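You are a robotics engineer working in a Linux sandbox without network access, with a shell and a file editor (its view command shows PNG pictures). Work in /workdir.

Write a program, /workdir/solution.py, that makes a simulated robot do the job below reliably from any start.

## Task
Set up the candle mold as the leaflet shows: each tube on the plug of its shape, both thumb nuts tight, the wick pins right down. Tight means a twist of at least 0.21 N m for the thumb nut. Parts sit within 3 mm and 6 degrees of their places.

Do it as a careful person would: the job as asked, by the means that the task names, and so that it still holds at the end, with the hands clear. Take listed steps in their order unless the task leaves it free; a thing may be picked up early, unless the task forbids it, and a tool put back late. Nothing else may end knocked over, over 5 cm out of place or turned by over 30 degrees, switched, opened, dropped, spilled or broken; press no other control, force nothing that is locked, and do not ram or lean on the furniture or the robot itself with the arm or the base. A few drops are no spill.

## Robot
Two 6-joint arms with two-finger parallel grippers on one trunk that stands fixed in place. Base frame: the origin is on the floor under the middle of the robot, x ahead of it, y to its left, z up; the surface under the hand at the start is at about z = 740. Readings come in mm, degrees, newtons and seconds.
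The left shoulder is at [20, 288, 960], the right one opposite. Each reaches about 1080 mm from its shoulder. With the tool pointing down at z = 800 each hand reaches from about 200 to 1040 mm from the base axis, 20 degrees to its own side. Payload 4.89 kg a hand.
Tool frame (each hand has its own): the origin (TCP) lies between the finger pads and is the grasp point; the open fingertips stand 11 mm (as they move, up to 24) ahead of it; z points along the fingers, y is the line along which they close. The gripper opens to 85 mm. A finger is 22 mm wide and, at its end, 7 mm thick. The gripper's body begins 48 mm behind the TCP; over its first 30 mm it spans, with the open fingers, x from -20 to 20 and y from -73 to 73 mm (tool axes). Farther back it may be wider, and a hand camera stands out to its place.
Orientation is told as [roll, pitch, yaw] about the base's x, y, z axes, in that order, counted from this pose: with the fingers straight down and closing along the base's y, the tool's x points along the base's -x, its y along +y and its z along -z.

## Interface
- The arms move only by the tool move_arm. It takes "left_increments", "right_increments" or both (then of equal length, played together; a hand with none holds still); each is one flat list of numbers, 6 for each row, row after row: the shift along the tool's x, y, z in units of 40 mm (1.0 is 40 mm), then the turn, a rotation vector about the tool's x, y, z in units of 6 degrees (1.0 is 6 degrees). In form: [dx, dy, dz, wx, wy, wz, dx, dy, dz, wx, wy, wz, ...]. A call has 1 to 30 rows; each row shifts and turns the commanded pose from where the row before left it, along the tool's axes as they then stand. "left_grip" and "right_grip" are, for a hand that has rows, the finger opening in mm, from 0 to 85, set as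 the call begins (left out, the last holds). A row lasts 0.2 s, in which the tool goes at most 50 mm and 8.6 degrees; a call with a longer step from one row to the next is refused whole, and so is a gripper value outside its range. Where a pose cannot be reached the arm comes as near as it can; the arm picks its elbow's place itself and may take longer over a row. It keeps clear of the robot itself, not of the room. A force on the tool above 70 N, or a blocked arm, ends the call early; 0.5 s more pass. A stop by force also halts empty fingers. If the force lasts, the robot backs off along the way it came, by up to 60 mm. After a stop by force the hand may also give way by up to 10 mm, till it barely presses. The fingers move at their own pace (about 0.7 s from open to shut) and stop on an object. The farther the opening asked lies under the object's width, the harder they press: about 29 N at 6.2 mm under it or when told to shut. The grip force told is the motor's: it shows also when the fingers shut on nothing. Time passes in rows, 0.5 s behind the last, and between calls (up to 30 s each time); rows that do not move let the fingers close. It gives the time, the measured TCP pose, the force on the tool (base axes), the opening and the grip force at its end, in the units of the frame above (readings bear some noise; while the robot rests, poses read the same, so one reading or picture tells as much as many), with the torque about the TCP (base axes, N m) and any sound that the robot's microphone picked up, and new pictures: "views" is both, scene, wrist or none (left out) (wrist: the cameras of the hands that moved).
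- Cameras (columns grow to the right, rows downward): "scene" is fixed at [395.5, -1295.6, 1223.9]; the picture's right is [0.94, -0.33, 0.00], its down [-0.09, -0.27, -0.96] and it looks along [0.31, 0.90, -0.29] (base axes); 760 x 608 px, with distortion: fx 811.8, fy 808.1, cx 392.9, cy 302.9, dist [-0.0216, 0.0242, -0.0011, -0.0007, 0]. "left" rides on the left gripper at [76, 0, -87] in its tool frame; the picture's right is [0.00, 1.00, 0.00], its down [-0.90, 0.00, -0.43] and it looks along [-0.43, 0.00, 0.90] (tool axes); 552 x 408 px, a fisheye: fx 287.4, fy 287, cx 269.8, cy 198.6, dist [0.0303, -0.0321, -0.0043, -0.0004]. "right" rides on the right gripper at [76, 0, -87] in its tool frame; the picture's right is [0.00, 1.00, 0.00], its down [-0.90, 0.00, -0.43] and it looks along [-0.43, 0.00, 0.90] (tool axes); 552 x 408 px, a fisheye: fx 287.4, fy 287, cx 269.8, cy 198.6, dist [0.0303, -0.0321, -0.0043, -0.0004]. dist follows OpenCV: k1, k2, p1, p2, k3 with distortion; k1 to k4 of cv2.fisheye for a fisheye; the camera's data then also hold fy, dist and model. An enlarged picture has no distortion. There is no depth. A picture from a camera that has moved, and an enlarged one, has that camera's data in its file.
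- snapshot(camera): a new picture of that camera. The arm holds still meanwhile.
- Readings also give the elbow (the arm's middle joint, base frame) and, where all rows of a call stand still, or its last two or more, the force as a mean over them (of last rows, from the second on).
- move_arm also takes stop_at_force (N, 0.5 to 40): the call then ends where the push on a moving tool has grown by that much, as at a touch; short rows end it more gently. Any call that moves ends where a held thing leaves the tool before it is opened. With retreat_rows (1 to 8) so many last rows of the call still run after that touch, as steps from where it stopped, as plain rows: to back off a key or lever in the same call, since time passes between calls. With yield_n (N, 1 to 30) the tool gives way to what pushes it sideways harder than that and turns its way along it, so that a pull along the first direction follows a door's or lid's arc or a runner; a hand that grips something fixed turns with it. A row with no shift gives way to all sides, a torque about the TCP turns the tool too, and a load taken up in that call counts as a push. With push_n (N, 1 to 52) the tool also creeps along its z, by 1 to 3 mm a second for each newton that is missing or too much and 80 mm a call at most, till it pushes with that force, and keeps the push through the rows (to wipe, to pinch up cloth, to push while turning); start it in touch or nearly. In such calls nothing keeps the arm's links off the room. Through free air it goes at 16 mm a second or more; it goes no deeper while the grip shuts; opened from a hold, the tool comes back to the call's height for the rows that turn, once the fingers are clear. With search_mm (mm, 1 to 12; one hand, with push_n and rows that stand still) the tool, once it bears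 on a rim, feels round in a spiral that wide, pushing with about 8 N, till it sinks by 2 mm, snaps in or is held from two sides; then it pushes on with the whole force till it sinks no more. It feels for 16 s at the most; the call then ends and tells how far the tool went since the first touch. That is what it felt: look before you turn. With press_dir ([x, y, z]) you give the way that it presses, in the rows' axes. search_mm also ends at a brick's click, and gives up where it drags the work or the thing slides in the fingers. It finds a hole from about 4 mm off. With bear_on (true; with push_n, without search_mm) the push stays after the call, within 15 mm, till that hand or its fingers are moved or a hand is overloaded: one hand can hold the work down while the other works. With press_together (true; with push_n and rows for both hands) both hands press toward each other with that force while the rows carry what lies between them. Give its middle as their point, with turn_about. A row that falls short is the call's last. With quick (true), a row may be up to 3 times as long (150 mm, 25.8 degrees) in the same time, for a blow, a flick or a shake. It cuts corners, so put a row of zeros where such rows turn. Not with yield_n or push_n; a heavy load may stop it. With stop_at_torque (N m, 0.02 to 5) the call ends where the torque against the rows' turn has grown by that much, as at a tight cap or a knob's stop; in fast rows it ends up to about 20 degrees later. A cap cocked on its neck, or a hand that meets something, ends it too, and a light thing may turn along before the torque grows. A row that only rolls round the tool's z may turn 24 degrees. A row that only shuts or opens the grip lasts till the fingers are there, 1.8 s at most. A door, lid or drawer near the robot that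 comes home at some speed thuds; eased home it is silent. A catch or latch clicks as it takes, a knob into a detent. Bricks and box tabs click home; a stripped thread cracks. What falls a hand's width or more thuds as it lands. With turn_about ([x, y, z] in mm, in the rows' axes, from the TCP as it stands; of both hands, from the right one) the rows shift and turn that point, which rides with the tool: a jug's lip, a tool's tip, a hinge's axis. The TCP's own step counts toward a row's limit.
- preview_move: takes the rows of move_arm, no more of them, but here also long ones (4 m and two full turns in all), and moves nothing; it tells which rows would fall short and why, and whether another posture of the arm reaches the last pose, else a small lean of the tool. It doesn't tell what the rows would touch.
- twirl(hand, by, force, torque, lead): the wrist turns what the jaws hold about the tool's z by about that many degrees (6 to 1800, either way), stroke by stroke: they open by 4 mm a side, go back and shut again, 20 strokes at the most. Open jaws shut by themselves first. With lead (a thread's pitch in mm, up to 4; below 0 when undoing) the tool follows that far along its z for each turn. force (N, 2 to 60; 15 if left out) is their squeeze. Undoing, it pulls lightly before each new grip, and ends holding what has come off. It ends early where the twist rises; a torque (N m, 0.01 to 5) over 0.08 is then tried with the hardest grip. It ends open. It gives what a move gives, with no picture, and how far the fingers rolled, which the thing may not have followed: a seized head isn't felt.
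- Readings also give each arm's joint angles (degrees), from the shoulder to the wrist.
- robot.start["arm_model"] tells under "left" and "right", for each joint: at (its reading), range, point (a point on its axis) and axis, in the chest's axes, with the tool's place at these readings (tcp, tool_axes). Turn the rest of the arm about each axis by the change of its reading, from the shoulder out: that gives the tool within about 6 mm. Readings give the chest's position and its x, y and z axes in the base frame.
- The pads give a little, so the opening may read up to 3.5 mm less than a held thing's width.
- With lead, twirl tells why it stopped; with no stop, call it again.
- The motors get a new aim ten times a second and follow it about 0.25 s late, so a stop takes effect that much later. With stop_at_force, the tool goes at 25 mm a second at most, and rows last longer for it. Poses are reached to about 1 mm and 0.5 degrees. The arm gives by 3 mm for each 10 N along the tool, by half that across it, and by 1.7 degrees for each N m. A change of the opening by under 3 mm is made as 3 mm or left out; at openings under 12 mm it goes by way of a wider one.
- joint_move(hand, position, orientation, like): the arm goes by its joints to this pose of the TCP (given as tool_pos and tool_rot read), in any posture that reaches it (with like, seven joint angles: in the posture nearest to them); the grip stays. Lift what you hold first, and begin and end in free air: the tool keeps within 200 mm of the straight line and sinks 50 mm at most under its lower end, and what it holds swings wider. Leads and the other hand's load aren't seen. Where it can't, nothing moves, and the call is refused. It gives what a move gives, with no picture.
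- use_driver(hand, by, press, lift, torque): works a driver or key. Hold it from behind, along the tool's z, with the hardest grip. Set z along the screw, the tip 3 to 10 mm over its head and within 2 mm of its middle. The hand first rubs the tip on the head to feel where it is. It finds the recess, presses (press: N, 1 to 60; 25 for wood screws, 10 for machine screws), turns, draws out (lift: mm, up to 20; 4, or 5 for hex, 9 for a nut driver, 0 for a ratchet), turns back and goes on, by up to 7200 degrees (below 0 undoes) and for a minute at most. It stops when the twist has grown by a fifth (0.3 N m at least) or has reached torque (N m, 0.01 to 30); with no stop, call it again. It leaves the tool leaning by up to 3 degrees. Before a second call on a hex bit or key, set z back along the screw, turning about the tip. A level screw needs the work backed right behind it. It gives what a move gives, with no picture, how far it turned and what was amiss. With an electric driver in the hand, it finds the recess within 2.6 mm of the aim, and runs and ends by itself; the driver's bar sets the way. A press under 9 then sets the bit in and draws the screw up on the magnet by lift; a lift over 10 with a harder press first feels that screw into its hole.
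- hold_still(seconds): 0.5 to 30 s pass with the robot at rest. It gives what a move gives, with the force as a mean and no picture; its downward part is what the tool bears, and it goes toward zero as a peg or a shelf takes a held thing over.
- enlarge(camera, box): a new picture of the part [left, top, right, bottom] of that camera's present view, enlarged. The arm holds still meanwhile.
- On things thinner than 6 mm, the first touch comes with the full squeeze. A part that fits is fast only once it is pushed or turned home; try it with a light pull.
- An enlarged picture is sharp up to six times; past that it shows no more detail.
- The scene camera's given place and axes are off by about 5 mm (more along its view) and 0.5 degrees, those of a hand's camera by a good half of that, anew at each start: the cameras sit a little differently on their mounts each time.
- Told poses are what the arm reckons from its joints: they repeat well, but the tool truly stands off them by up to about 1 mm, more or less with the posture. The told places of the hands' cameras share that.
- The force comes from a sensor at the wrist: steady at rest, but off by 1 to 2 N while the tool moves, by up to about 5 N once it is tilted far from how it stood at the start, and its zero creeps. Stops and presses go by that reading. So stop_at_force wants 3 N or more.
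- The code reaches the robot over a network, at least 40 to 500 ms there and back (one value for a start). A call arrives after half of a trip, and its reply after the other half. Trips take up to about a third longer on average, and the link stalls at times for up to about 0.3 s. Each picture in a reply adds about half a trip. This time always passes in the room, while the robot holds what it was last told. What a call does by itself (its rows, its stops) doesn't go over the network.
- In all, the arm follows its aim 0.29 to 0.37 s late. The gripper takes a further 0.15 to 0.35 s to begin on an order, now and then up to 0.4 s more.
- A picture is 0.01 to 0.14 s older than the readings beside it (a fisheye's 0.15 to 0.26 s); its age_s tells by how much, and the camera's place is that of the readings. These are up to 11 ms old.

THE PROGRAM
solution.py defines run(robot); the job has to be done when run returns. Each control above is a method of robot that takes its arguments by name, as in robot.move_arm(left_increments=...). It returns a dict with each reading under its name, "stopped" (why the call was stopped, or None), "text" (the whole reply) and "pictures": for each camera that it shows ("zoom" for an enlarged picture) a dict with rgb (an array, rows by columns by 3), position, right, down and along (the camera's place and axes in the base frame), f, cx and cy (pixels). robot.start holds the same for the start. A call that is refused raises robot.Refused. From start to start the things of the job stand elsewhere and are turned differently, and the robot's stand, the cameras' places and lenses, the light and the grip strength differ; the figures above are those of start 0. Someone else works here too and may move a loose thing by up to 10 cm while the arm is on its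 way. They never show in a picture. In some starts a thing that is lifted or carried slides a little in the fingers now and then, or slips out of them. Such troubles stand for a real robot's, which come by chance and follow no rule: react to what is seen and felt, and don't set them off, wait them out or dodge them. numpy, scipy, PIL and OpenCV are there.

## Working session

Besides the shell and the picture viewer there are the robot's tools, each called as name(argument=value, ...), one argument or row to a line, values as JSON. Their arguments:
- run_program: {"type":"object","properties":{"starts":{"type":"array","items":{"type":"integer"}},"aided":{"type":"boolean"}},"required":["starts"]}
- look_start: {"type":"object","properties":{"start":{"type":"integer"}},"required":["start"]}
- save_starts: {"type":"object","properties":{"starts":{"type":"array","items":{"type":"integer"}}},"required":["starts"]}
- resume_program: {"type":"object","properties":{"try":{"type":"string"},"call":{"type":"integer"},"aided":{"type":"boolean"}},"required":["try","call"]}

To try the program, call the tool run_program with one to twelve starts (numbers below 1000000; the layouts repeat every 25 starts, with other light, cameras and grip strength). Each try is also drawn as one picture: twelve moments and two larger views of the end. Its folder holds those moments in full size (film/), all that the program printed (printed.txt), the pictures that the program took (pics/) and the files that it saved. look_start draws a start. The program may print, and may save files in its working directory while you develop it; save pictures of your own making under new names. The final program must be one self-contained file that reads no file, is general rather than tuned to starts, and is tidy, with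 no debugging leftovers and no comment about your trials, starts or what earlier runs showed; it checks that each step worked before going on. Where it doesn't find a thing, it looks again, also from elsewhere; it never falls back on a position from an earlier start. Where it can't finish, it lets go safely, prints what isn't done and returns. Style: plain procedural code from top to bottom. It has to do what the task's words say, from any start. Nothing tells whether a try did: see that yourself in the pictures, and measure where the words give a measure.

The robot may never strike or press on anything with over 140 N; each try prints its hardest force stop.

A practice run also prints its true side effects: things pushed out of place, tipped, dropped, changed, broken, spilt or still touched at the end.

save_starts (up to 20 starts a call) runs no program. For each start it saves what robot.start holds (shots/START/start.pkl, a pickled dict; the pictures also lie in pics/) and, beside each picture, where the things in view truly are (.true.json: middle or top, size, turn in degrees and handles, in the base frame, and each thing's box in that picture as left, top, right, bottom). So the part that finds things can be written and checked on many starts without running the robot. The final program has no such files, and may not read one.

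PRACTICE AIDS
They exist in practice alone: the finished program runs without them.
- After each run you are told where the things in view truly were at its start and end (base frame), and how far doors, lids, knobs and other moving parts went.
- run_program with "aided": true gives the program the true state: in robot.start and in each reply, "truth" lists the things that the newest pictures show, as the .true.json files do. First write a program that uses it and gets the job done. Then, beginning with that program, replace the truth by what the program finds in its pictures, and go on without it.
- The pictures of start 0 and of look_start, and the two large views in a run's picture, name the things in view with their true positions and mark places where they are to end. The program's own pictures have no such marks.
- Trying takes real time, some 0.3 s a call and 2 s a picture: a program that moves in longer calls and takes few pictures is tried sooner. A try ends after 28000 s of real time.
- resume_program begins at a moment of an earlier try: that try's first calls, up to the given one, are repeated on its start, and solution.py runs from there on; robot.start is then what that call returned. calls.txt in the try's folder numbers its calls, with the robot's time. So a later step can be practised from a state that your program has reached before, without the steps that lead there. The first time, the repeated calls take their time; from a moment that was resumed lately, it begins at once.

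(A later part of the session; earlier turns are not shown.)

View /workdir/v/s.jpg

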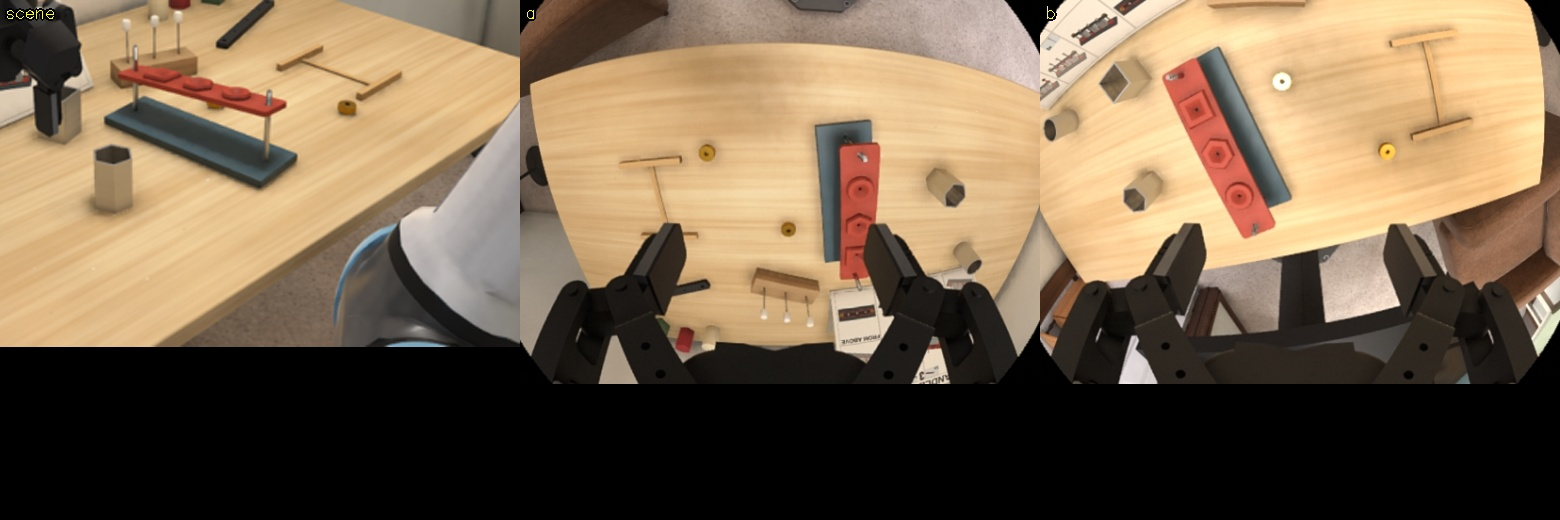

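```bash
cd /workdir && wc -l src/*.py && cat src/10_head.py src/20_geom.py src/30_parts.py src/40_vision.py
```

```text
   18 src/10_head.py
   99 src/20_geom.py
  154 src/30_parts.py
  280 src/40_vision.py
  185 src/50_arm.py
  262 src/60_look.py
  217 src/70_plan.py
  324 src/80_job.py
 1539 total
"""Set up the pillar candle mold: seal, three tubes, clamp bar, two thumb nuts, three wick pins.

Every part is found in the hand cameras' pictures, measured again once it is in the fingers, and
put in place with guarded moves.  Lengths are in mm, angles in degrees, poses are 4 x 4 matrices.
A part's frame has its origin in the middle of its underside and z along its axis.
"""
from functools import cache
from types import SimpleNamespace

import cv2
import numpy as np
from numpy.linalg import inv, norm
from scipy.linalg import eigvalsh
from scipy.spatial.transform import Rotation

TABLE = 740.0
HANDS = ("right", "left")


# ---------------------------------------------------------------- geometry

def frame(shift=(0, 0, 0), turn=(0, 0, 0)):
    """The pose with this position and this rotation vector."""
    pose = np.eye(4)
    pose[:3, :3] = cv2.Rodrigues(np.radians(np.asarray(turn, float)))[0]
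    pose[:3, 3] = shift
    return pose


def turn_of(pose):
    return Rotation.from_matrix(pose[:3, :3]).as_rotvec(degrees=True)


def apply(pose, points):
    return np.asarray(points, float) @ pose[:3, :3].T + pose[:3, 3]


def unit(vectors):
    return vectors / (norm(vectors, axis=-1, keepdims=True) + 1e-12)


def standing(x, y, z, yaw=0.0):
    return frame((x, y, z), (0, 0, yaw))


def pointing_down(x, y, z, yaw=0.0):
    return standing(x, y, z, yaw) @ frame(turn=(0, 180, 0))


def raised(pose, height):
    return frame((0, 0, height)) @ pose


def yaw_of(pose):
    return np.degrees(np.arctan2(pose[1, 0], pose[0, 0]))


def level(pose):
    """The nearest pose that stands flat on the table."""
    return standing(*pose[:2, 3], TABLE, yaw_of(pose))


def lean_of(pose):
    """The angle between a frame's z axis and the vertical line."""
    return np.degrees(np.arccos(min(1.0, abs(pose[2, 2]))))


def fallen(pose):
    return pose[2, 2] < 0.8


def wrap(angle):
    return (angle + 180) % 360 - 180


def box(pose, low, high):
    """A solid block: its middle's pose and its half sizes."""
    low, high = np.asarray(low, float), np.asarray(high, float)
    return pose @ frame((low + high) / 2), (high - low) / 2


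def distance_to(block, points):
    """Signed distance of points from a block."""
    beyond = np.abs(apply(inv(block[0]), points)) - block[1]
    return norm(np.maximum(beyond, 0), axis=-1) + np.minimum(beyond.max(axis=-1), 0)


def bottom_of(blocks):
    return min(pose[2, 3] - abs(pose[2, :3]) @ half for pose, half in blocks)


def hidden_by(blocks, eye, points):
    hidden = np.zeros(len(points), bool)
    for pose, half in blocks:
        local = inv(pose)
        start = apply(local, eye)
        ray = apply(local, points) - start + 1e-9
        a, b = (-half - start) / ray, (half - start) / ray
        enter, leave = np.minimum(a, b).max(axis=1), np.maximum(a, b).min(axis=1)
        hidden |= (enter < leave) & (enter < 1) & (leave > 0)
    return hidden


def fingertip(gap):
    """How far the fingertips stand ahead of the TCP."""
    return float(np.interp(gap, (0, 15, 29, 50, 58, 70, 85), (24, 24.2, 23.7, 21.2, 19.5, 16.3, 11)))


def gripper_blocks(tool, gap):
    """The parts of the gripper that can stand in the hand camera's view."""
    half, tip = gap / 2, fingertip(gap)
    blocks = [box(tool, (-22, -70, -120), (22, 70, -44))]
    for side in (tool, tool @ frame(turn=(0, 0, 180))):
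        blocks.append(box(side, (-12.5, half - 1, -60), (12.5, half + 15, tip + 1.5)))
        blocks.append(box(side, (-22, half - 12, -90), (22, half + 38, tip - 35)))
    return blocks


# ---------------------------------------------------------------- the parts

STUD_X, STUD_TOP, BASE_TOP = 125.0, 131.0, 16.0
SEAL_PLATE, SEAL_TOP = 8.0, 16.0
TUBE_HEIGHT, BAR_HEIGHT, REST_HEIGHT = 75.0, 12.0, 14.0
NUT_HEIGHT, NUT_COLLAR = 16.0, 4.0
PIN_LENGTH, PIN_HEAD = 112.0, 19.0
PLUG_X = {"round": -70.0, "hex": 0.0, "square": 70.0}
SIDES = {"round": 0, "hex": 6, "square": 4}
TUBES = tuple(PLUG_X)
NAMES = {"base": "base", "seal": "seal", "round": "round tube", "hex": "hexagonal tube", "square": "square tube",
         "bar": "clamp bar", "nut": "thumb nut", "pin": "wick pin"}

# Colour steps from the inside of an edge to its outside; only their sign is used.
ANY, LIGHT, DARK = (0, 0, 0), (1, 1, 1), (-1, -1, -1)
RED, BLUE, GREY, BRASS = (1, -1.25, 0), (-1, 0, 1.3), (-0.5, 0.3, 1), (0.65, 0, -1)
UP = np.array([0.0, 0.0, 1.0])


def rim(sides, apothem, x, z, count):
    """Points round a level circle or polygon, with their directions along and outward."""
    if sides:
        angle = np.repeat(np.arange(sides), count // sides) * 2 * np.pi / sides + np.pi / 2
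        along = np.tile(np.linspace(-0.85, 0.85, count // sides), sides) * np.tan(np.pi / sides)
    else:
        angle, along = np.arange(count) * 2 * np.pi / count, np.zeros(count)
    outward = np.stack([np.cos(angle), np.sin(angle), 0 * angle], axis=1)
    tangent = np.cross(UP, outward)
    return apothem * (outward + along[:, None] * tangent) + (x, 0, z), tangent, outward


def facing(edge, eye, toward=True):
    """The stretch of a rim whose wall faces the eye, or faces away from it."""
    keep = (np.sum((eye - edge[0]) * edge[2], axis=1) > 0) == toward
    return tuple(column[keep] for column in edge)


def flanks(sides, apothem, x, low, high, eye, count):
    """The two upright lines that bound a rod or a prism as the eye sees it."""
    offset = eye[:2] - (x, 0)
    bearing, distance = np.arctan2(offset[1], offset[0]), norm(offset)
    radius = apothem / np.cos(np.pi / sides) if sides else apothem
    if distance < radius * 1.2:
        return np.zeros((3, 0, 3))
    angle = bearing + np.array([-1, 1]) * np.arccos(radius / distance)
    if sides:
        corners = (np.arange(sides) + 0.5) * 2 * np.pi / sides + np.pi / 2
        spread = np.sin(corners - bearing) / (distance - radius * np.cos(corners - bearing))
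        angle = corners[[spread.argmin(), spread.argmax()]]
    angle = np.repeat(angle, count)
    outward = np.stack([np.cos(angle), np.sin(angle), 0 * angle], axis=1)
    height = np.tile(np.linspace(low, high, count), 2)
    return radius * outward + (x, 0, 0) + height[:, None] * UP, np.tile(UP, (2 * count, 1)), outward


def cylinder(sides, apothem, low, high, eye, count):
    """The silhouette of a rod or a prism, and the whole rim of an end that faces the eye."""
    bottom, top = (rim(sides, apothem, 0, z, count) for z in (low, high))
    return [bottom if eye[2] < low else facing(bottom, eye), top if eye[2] > high else facing(top, eye),
            flanks(sides, apothem, 0, 0.9 * low + 0.1 * high, 0.1 * low + 0.9 * high, eye, count // 4)]


def line(start, end, outward, count=16):
    points = np.linspace(start, end, count)
    return points, np.tile(unit(points[-1] - points[0]), (count, 1)), np.tile(outward, (count, 1))


def pin_point(eye):
    """The silhouette of a pin's conical point."""
    opening = np.degrees(np.arccos(np.clip(0.25 * eye[2] / (norm(eye[:2]) + 1e-9), -1, 1)))
    bearing = np.degrees(np.arctan2(eye[1], eye[0]))
    sides = [standing(0, 0, 0, bearing + angle) for angle in (-opening, opening)]
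    return [line(*apply(side, [(0.6, 0, 0.4), (1.9, 0, 5.6)]), side[:3, 0] - UP / 4, 8) for side in sides]


def plate(length, width, corner, low, high, eye):
    """The silhouette of a flat oblong plate."""
    edges = []
    for outward, away, half in (((1, 0, 0), length, width), ((-1, 0, 0), length, width),
                                ((0, 1, 0), width, length), ((0, -1, 0), width, length)):
        outward, away, half = np.array(outward, float), away / 2, half / 2 - corner - 1
        tangent = np.cross(UP, outward)
        along = np.linspace(-half, half, int(10 + half / 3))[:, None]
        points = outward * away + along * tangent + UP * (low if eye @ outward > away else high)
        edges.append((points, tangent + 0 * along, outward + 0 * along))
    return tuple(np.vstack(column) for column in zip(*edges))


def outline(kind, eye):
    """A part's visible edges in its own frame: points, tangents, outward directions, colour steps."""
    clear_top = eye[2] - 0.25 * norm(eye[:2])
    neck = PIN_LENGTH - PIN_HEAD
    if kind == "base":
        edges = [(plate(299.4, 99.4, 3, 1, BASE_TOP - 0.8, eye), BLUE)]
        for x in (-STUD_X, STUD_X):
            edges.append((rim(0, 3.0, x, STUD_TOP, 20), ANY))
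            edges.append((flanks(0, 4.0, x, STUD_TOP - 20, STUD_TOP - 3, eye, 10), ANY))
    elif kind == "seal":
        edges = [(plate(280, 58, 6, 0, SEAL_PLATE, eye), RED)]
        edges += [(rim(0, 4.6, x, SEAL_PLATE, 16), ANY) for x in (-STUD_X, STUD_X)]
        for tube, x in PLUG_X.items():
            edges.append((rim(SIDES[tube], 19.0, x, SEAL_TOP, 48), LIGHT))
            edges.append((rim(SIDES[tube], 12.0, x, SEAL_TOP, 36), DARK))
    elif kind in ("bar", "bar over mold"):
        edges = [(plate(280, 24, 3, 0, BAR_HEIGHT, eye), DARK if kind == "bar" else ANY)]
        edges += [(rim(0, 4.6, x, BAR_HEIGHT, 20), ANY) for x in (-STUD_X, STUD_X)]
        edges += [(rim(0, 2.7, x, BAR_HEIGHT, 16), ANY) for x in PLUG_X.values()]
    elif kind == "nut" and clear_top > NUT_HEIGHT:
        edges = [(rim(0, 14.0, 0, NUT_HEIGHT, 48), ANY), (rim(0, 4.3, 0, NUT_HEIGHT, 24), ANY),
                 (facing(rim(0, 14.25, 0, NUT_COLLAR, 48), eye), BRASS)]
    elif kind == "nut":
        edges = [(edge, ANY) for edge in cylinder(0, 14.1, NUT_COLLAR, NUT_HEIGHT, eye, 36)]
        edges += [(facing(rim(0, 9.0, 0, 0, 32), eye), ANY)] * bool(eye[2] < NUT_HEIGHT)
        edges += [(rim(0, 5.25, 0, 0, 24), ANY)] * bool(eye[2] < -norm(eye[:2]) / 4)
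    elif kind in ("pin", "whole pin") and clear_top > PIN_LENGTH:
        edges = [(facing(rim(0, 7.6, 0, PIN_LENGTH - 3, 32), eye, False), GREY),
                 (rim(0, 6.1, 0, PIN_LENGTH, 24), ANY),
                 (facing(rim(0, 7.6, 0, neck + 1, 32), eye), ANY),
                 (flanks(0, 7.6, 0, neck + 2, PIN_LENGTH - 4, eye, 8), ANY),
                 (flanks(0, 2.0, 0, 34 if kind == "pin" else 8, neck - 25, eye, 12), ANY)]
        if kind == "whole pin":
            edges += [(edge, ANY) for edge in pin_point(eye)]
    elif kind in ("pin", "whole pin"):
        edges = [(edge, ANY) for edge in (*cylinder(0, 6.1, neck, PIN_LENGTH, eye, 20)[:2], *pin_point(eye),
                                          flanks(0, 7.5, 0, neck + 2, PIN_LENGTH - 4, eye, 8),
                                          flanks(0, 2.0, 0, 8, neck - 10, eye, 16))]
    elif clear_top > TUBE_HEIGHT:
        sides = SIDES[kind]
        edges = [(rim(sides, 25.0, 0, TUBE_HEIGHT, 72), ANY),
                 (rim(sides, 22.5, 0, TUBE_HEIGHT, 72), np.negative(GREY)),
                 (flanks(sides, 25.0, 0, 3, TUBE_HEIGHT - 6, eye, 10), ANY),
                 (facing(rim(sides, 25.0, 0, 0, 36), eye), ANY)]
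    else:
        edges = [(edge, ANY) for edge in cylinder(SIDES[kind], 25.0, 0, TUBE_HEIGHT, eye, 60)]
    columns = [np.vstack([edge[i] for edge, _ in edges]) for i in range(3)]
    return (*columns, np.vstack([np.tile(step, (len(edge[0]), 1)) for edge, step in edges]))


def solids(kind, pose):
    """Blocks that enclose a part."""
    if kind == "base":
        return [box(pose, (-150, -50, 0), (150, 50, BASE_TOP))] + [
            box(pose, (x - 4, -4, 0), (x + 4, 4, STUD_TOP)) for x in (-STUD_X, STUD_X)]
    if kind == "seal":
        return [box(pose, (-140, -29, 0), (140, 29, SEAL_PLATE)),
                box(pose, (-92, -22, 0), (92, 22, SEAL_TOP))]
    if kind == "pin":
        return [box(pose, (-2, -2, 0), (2, 2, PIN_LENGTH)),
                box(pose, (-7.5, -7.5, PIN_LENGTH - PIN_HEAD), (7.5, 7.5, PIN_LENGTH))]
    x, y, z = {"bar": (140, 12, BAR_HEIGHT), "nut": (14, 14, NUT_HEIGHT),
               "hex": (28, 25, TUBE_HEIGHT)}.get(kind, (25, 25, TUBE_HEIGHT))
    return [box(pose, (-x, -y, 0), (x, y, z))]


# ---------------------------------------------------------------- pictures

PLACES = 16


def make_view(picture, tool, gap, mount):
    """A picture with all that is needed to project into it.  mount corrects the camera's told place."""
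    told = np.eye(4)
    left, _, right = np.linalg.svd(np.array([picture[axis] for axis in ("right", "down", "along")]).T)
    told[:3, :3], told[:3, 3] = left @ right, picture["position"]
    return SimpleNamespace(
        image=cv2.GaussianBlur(np.asarray(picture["rgb"], np.float32), (0, 0), 0.6),
        camera=tool @ mount @ inv(tool) @ told, tool=tool, screens=gripper_blocks(tool, gap),
        focal=np.array([picture["f"], picture.get("fy", picture["f"])]),
        centre=np.array([picture["cx"], picture["cy"]]) - 0.5,
        fisheye=picture["dist"] if picture.get("model") == "fisheye" else None)


def remounted(view, mount):
    """The same view with a further correction of the camera's place on the hand."""
    view = SimpleNamespace(**vars(view))
    view.camera = view.tool @ mount @ inv(view.tool) @ view.camera
    return view


def project(view, points):
    """Pixels of points; those far off the camera's axis land outside the picture."""
    local = apply(inv(view.camera), points)
    radius = np.hypot(local[..., 0], local[..., 1]) + 1e-9
    angle = np.arctan2(radius, local[..., 2])
    if view.fisheye is None:
        spread = np.tan(np.minimum(angle, 1.5))
    else:
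        spread = angle * (1 + sum(k * angle ** (2 * i + 2) for i, k in enumerate(view.fisheye)))
    spread = np.where(angle < 0.95, spread, 10.0)
    return view.centre + view.focal * local[..., :2] * (spread / radius)[..., None]


def in_sight(view, points, margin=2, screens=()):
    pixels = project(view, points)
    inside = np.all((pixels > margin) & (pixels < np.array(view.image.shape[1::-1]) - 1 - margin), axis=1)
    inside[inside] = ~hidden_by([*view.screens, *screens], view.camera[:3, 3], points[inside])
    return inside


def sample(image, pixels):
    pixels = pixels.astype(np.float32)
    return cv2.remap(image, pixels[..., 0], pixels[..., 1], cv2.INTER_LINEAR, borderMode=cv2.BORDER_REPLICATE)


def find_edges(view, kind, pose, reach, screens):
    """Search across each visible edge point of a part for steps of colour in the picture.

    Row by row the result tells how clear a step there is at each of evenly spaced places, and
    exactly how far off it lies, in mm across the line of sight.
    """
    eye = view.camera[:3, 3]
    points, tangent, outward, colour = outline(kind, apply(inv(pose), eye))
    points, tangent, outward = apply(pose, points), tangent @ pose[:3, :3].T, outward @ pose[:3, :3].T
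    seen = in_sight(view, points, 4, screens)
    if not seen.any():
        return None
    points, tangent, outward, colour = (column[seen] for column in (points, tangent, outward, colour))
    grain = norm(points - eye, axis=1) / view.focal[0]
    pitch = np.maximum(grain / 2, reach / PLACES)
    across = unit(np.cross(points - eye, tangent))
    across *= np.sign(np.sum(across * outward, axis=1))[:, None]
    origin = project(view, points)
    sideways = project(view, points + across * pitch[:, None]) - origin
    lengthways = unit(project(view, points + tangent * grain[:, None]) - origin)
    line = origin[:, None] + np.arange(-PLACES - 3, PLACES + 4)[:, None] * sideways[:, None]
    strips = np.array([sample(view.image, line + shift * lengthways[:, None]) for shift in (-2, -1, 0, 1, 2)])
    profile = strips.mean(axis=0)
    change = profile[:, :-4] - profile[:, 4:]
    strength = norm(change, axis=2)
    before, middle, after = strength[:, :-2], strength[:, 1:-1], strength[:, 2:]
    peak = (middle >= before) & (middle > after) & (np.einsum("ijk,ik->ij", change[:, 1:-1], colour) >= 0)
    slant = norm(strips[0] - strips[-1], axis=2)[:, 3:-3]
    clarity = peak * np.sqrt(np.clip((middle - 3 - 0.7 * slant) / 20, 0, 1))
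    vertex = 0.5 * (before - after) / np.minimum(before - 2 * middle + after, -1e-6)
    offset = (np.arange(-PLACES, PLACES + 1) + np.clip(vertex, -0.5, 0.5)) * pitch[:, None]
    return SimpleNamespace(points=points, across=across, grain=grain, pitch=pitch, offset=offset,
                           clarity=clarity * (0.6 + 0.4 * np.minimum(middle / 80, 1)))


def motion_terms(edges, about):
    """How the edge points move across the line of sight as the part shifts along and turns about a frame's axes."""
    turning = np.radians(np.cross(edges.points - about[:3, 3], edges.across))
    return np.hstack([edges.across @ about[:3, :3], turning @ about[:3, :3]])


def best_jump(terms, clarity, pitch, spread):
    """Of many small moves of a part, the one that puts most of its edge points on steps of colour."""
    merit = cv2.GaussianBlur(cv2.dilate(clarity, np.ones((1, 3))), (7, 1), 1.5)
    merit = np.pad(merit, ((0, 0), (1, 1)))
    random, best = np.random.default_rng(0), np.zeros(len(spread))
    for scale in (1.0, 0.4, 0.15):
        jumps = np.vstack([best, best + random.uniform(-1, 1, (1200, len(spread))) * spread * scale])
        places = np.clip(np.rint(jumps @ terms.T / pitch).astype(int) + PLACES + 1, 0, 2 * PLACES + 2)
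        best = jumps[merit[np.arange(len(terms)), places].sum(axis=1).argmax()]
    return best


def fit(kind, guess, views, slack, reach, about=None, screens=(), mount_slack=None):
    """Fit a part's outline to the pictures.

    slack tells how far the guess may be off along and about the axes of the frame `about`, and reach
    how far from the guess an edge is looked for.  With mount_slack the camera's place on the hand is
    fitted too.  The result holds the pose, the number of matched points, their share of the visible
    outline, that share again in the direction of motion where it is least, and the mount's correction.
    """
    about = guess if about is None else about
    slack = np.concatenate([slack, np.full(6, 1e-6) if mount_slack is None else mount_slack])
    change, pose, mount, matched, firmness = np.zeros(12), guess, np.eye(4), np.zeros(1), 0.0
    for stage in range(5):
        terms, found = [], []
        for view in views:
            edges = find_edges(remounted(view, mount), kind, pose, reach * 0.5 ** stage, screens)
            if edges is not None:
                found.append(edges)
                terms.append(np.hstack([motion_terms(edges, about), -motion_terms(edges, view.tool)]))
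        if not found:
            break
        terms = np.vstack(terms)
        offsets, grain, pitch, clarities = (np.concatenate([vars(edges)[key] for edges in found])
                                            for key in ("offset", "grain", "pitch", "clarity"))
        noise = 0.1 + 0.5 * grain
        step = best_jump(terms, clarities, pitch, slack * 0.4 ** stage) if stage < 2 else np.zeros(12)
        for width in np.geomspace(6 if stage < 3 else 3, 1.5, 8):
            width = np.maximum(width * pitch, noise)[:, None]
            weights = clarities / (1 + ((offsets - (terms @ step)[:, None]) / width) ** 2) ** 2
            pick = np.arange(len(terms)), weights.argmax(axis=1)
            weighted = terms.T * 0.2 * weights[pick] / noise ** 2
            step = np.linalg.solve(weighted @ terms + np.diag(slack ** -2),
                                   weighted @ offsets[pick] - change / slack ** 2)
        change += step
        pose = about @ frame(change[:3], change[3:6]) @ inv(about) @ guess
        mount = frame(change[6:9], change[9:])
        matched = np.minimum(clarities[pick] / 0.6, 1) * np.exp(-((offsets[pick] - terms @ step) / (1.5 * noise)) ** 2)
        levers = terms * slack / noise[:, None]
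        firmness = eigvalsh(levers.T * matched @ levers + 10 * np.eye(12), levers.T @ levers + 10 * np.eye(12))[0]
    return SimpleNamespace(pose=pose, support=matched.sum(), share=matched.mean(), firmness=firmness, mount=mount)


# ---------------------------------------------------------------- finding parts on the table

CELL = 2.0
WORK_AREA = np.array([[470.0, -800.0], [1100.0, 460.0]])


def ramp(values, start, end):
    return np.clip((values - start) / (end - start), 0, 1)


def likeness(view, kind):
    """How much each pixel looks like a part, by its colour against the table's."""
    red, green, blue = np.log(view.image + 5).transpose(2, 0, 1)
    red, blue = red - green, blue - green
    wood = (red > 0.04) & (red < 0.3) & (blue < -0.15) & (blue > -0.45) & (green > 4.5)
    if not wood.any():
        return np.zeros_like(red)
    red, green, blue = (channel - np.median(channel[wood]) for channel in (red, green, blue))
    if kind == "base":
        return np.maximum(ramp(blue - red, 0.35, 0.5), 0.6 * np.maximum(ramp(red, 0.25, 0.45), ramp(-green, 0.5, 0.9)))
    if kind == "seal":
        return ramp(red, 0.25, 0.45)
    if kind == "bar":
        return ramp(-green, 0.2, 0.6) * ramp(blue - red, 0.05, 0.2) * ramp(red, -0.25, -0.18)
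    if kind == "nut":
        glare = ramp(green, 0.12, 0.25) * ramp(-red, 0.03, 0.1) * ramp(blue, 0.1, 0)
        return np.maximum(ramp(-blue, 0.15, 0.45), glare)
    if kind == "bright metal":
        return ramp(blue - red, 0.08, 0.22) * ramp(green, -0.35, -0.1)
    if kind == "bare table":
        relief = cv2.morphologyEx(cv2.GaussianBlur(green, (0, 0), 1), cv2.MORPH_GRADIENT, np.ones((7, 7)))
        return ramp(relief, 0.25, 0.15) * ramp(abs(blue - red), 0.3, 0.2) * ramp(green, -0.7, -0.5)
    return ramp(-green, 0.1, 0.9) * ramp(abs(blue - red), 0.5, 0.3)


def plan_view(views, kind, height):
    """The views' likeness to something, merged on a level plane at a height over the table."""
    grid = np.stack(np.meshgrid(*(np.arange(*span, CELL) for span in WORK_AREA.T), [TABLE + height]), -1)[:, :, 0]
    total, weights = 0.0, 1e-3
    for view in views:
        steepness = unit(view.camera[:3, 3] - grid)[..., 2] ** 4
        weight = steepness * in_sight(view, grid.reshape(-1, 3)).reshape(steepness.shape)
        total = total + weight * sample(likeness(view, kind), project(view, grid))
        weights = weights + weight
    return (total / weights).astype(np.float32)


def footprint(length, width, yaw):
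    """A filter that answers to an oblong (or, with no length, round) patch with a free border."""
    reach = np.ceil((np.hypot(length, width) / 2 + 10) / CELL)
    x, y = np.meshgrid(*[np.arange(-reach, reach + 1) * CELL] * 2)
    cos, sin = np.cos(np.radians(yaw)), np.sin(np.radians(yaw))
    beyond = np.hypot(x, y) - width / 2
    if length:
        beyond = np.maximum(abs(x * cos + y * sin) - length / 2, abs(y * cos - x * sin) - width / 2)
    inner, border = beyond < 0, (beyond > 3) & (beyond < 10)
    return (inner / inner.sum() - border / border.sum()).astype(np.float32)


def peaks(score, least, apart, count):
    """The cells of a plan with the highest scores, some way apart: column, row and place on the table."""
    score, found = score.copy(), []
    while len(found) < count and score.max() > least:
        row, column = np.unravel_index(score.argmax(), score.shape)
        found.append((column, row, WORK_AREA[0] + CELL * np.array([column, row])))
        cv2.circle(score, (int(column), int(row)), int(apart / CELL), 0, -1)
    return found


def leaflet_in(plan):
    """The cells that the leaflet covers, and those behind it: it is as bright as the metal parts, but much wider."""
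    bright = cv2.morphologyEx((plan > 0.5).astype(np.uint8), cv2.MORPH_CLOSE, np.ones((41, 1)))
    wide = cv2.morphologyEx(bright, cv2.MORPH_OPEN, np.ones((101, 13)))
    wide[:, :plan.shape[1] // 2] = 0
    return np.maximum.accumulate(cv2.dilate(wide, np.ones((41, 7))), axis=1) > 0


def patches(views, kind, length, width, height, count=6):
    """Poses on the table under the patches of this look, size and height that stand out most."""
    plan = plan_view(views, kind, height)
    yaws = np.arange(0, 180, 3) if length else [0]
    scores = np.array([cv2.filter2D(plan, -1, footprint(length, width, yaw), borderType=cv2.BORDER_CONSTANT)
                       for yaw in yaws])
    best = scores.max(axis=0)
    if kind == "bright metal" or kind in TUBES:
        best[leaflet_in(plan_view(views, "bright metal", height) if kind in TUBES else plan)] = 0
    return [standing(*place, TABLE, yaws[scores[:, row, column].argmax()])
            for column, row, place in peaks(best, 0.12, width * 0.6 + 12, count)]


def lying(spot, height, along, yaw=0.0, pitch=0.0):
    """The pose of a part on its side, with the point that far along its axis at a height over a spot."""
    return spot @ standing(0, 0, height, yaw) @ frame(turn=(0, 90 + pitch, 0)) @ standing(0, 0, -along, 90)


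def nut_stances(spot):
    """A nut on a spot: upright, upside down, and on its edge."""
    return [spot, spot @ frame((0, 0, NUT_HEIGHT), (180, 0, 0))] + [lying(spot, 14, 10, yaw) for yaw in range(0, 360, 30)]


def upright_guesses(views, kind):
    """For each patch that may be a part as it was laid out, the poses that it may have there."""
    if kind == "base":
        return [[spot] for spot in patches(views, kind, 300, 100, 12, 3)]
    if kind == "seal":
        return [[spot @ standing(0, 0, 9, end) @ frame(turn=(roll, 0, 0)) for end in (0, 180) for roll in (0, -20, 20)]
                for spot in patches(views, kind, 280, 58, 15, 2)]
    if kind == "bar":
        return [[raised(spot, height) for height in (0, 7, REST_HEIGHT)] for spot in patches(views, kind, 280, 26, 18, 2)]
    if kind == "nut":
        return [[spot] for spot in patches(views, kind, 0, 28, 12)]
    if kind == "pin":
        return [[raised(spot, 6)] for spot in patches(views, "bright metal", 0, 15, 110)]
    yaws = {"round": (0,), "hex": (0, 20, 40), "square": (0, 22, 45, 67)}[kind]
    return [[spot @ standing(0, 0, 0, yaw) for yaw in yaws] for spot in patches(views, kind, 0, 46, 75)]


def fallen_guesses(views, kind):
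    """The same for a part that has been dropped; a pin's point may have come to rest on something."""
    if kind == "nut":
        return [nut_stances(raised(spot, floor)) for floor in (0, BASE_TOP) for spot in patches(views, kind, 0, 26, floor + 14, 3)]
    if kind == "pin":
        return [[lying(spot, floor + 7.5, PIN_LENGTH - PIN_HEAD / 2, yaw, pitch) for yaw in range(0, 360, 12) for pitch in (0, 18)]
                for floor in (0, BASE_TOP) for spot in patches(views, "bright metal", 0, 17, floor + 11, 4)]
    if kind in TUBES:
        return [[lying(spot, 25, TUBE_HEIGHT / 2, yaw) for yaw in (0, -15, 15)]
                for spot in patches(views, "bright metal", 75, 36, 47, 4)]
    return []


def free_spots(views):
    """Poses on the table that have bare table all round them, each with its free radius."""
    bare = np.pad(plan_view(views, "bare table", 5) > 0.6, 1).astype(np.uint8)
    room = cv2.distanceTransform(bare, cv2.DIST_L2, 5)[1:-1, 1:-1] * CELL
    return [(standing(*place, TABLE), room[row, column]) for column, row, place in peaks(room, 45, 60, 40)]
```

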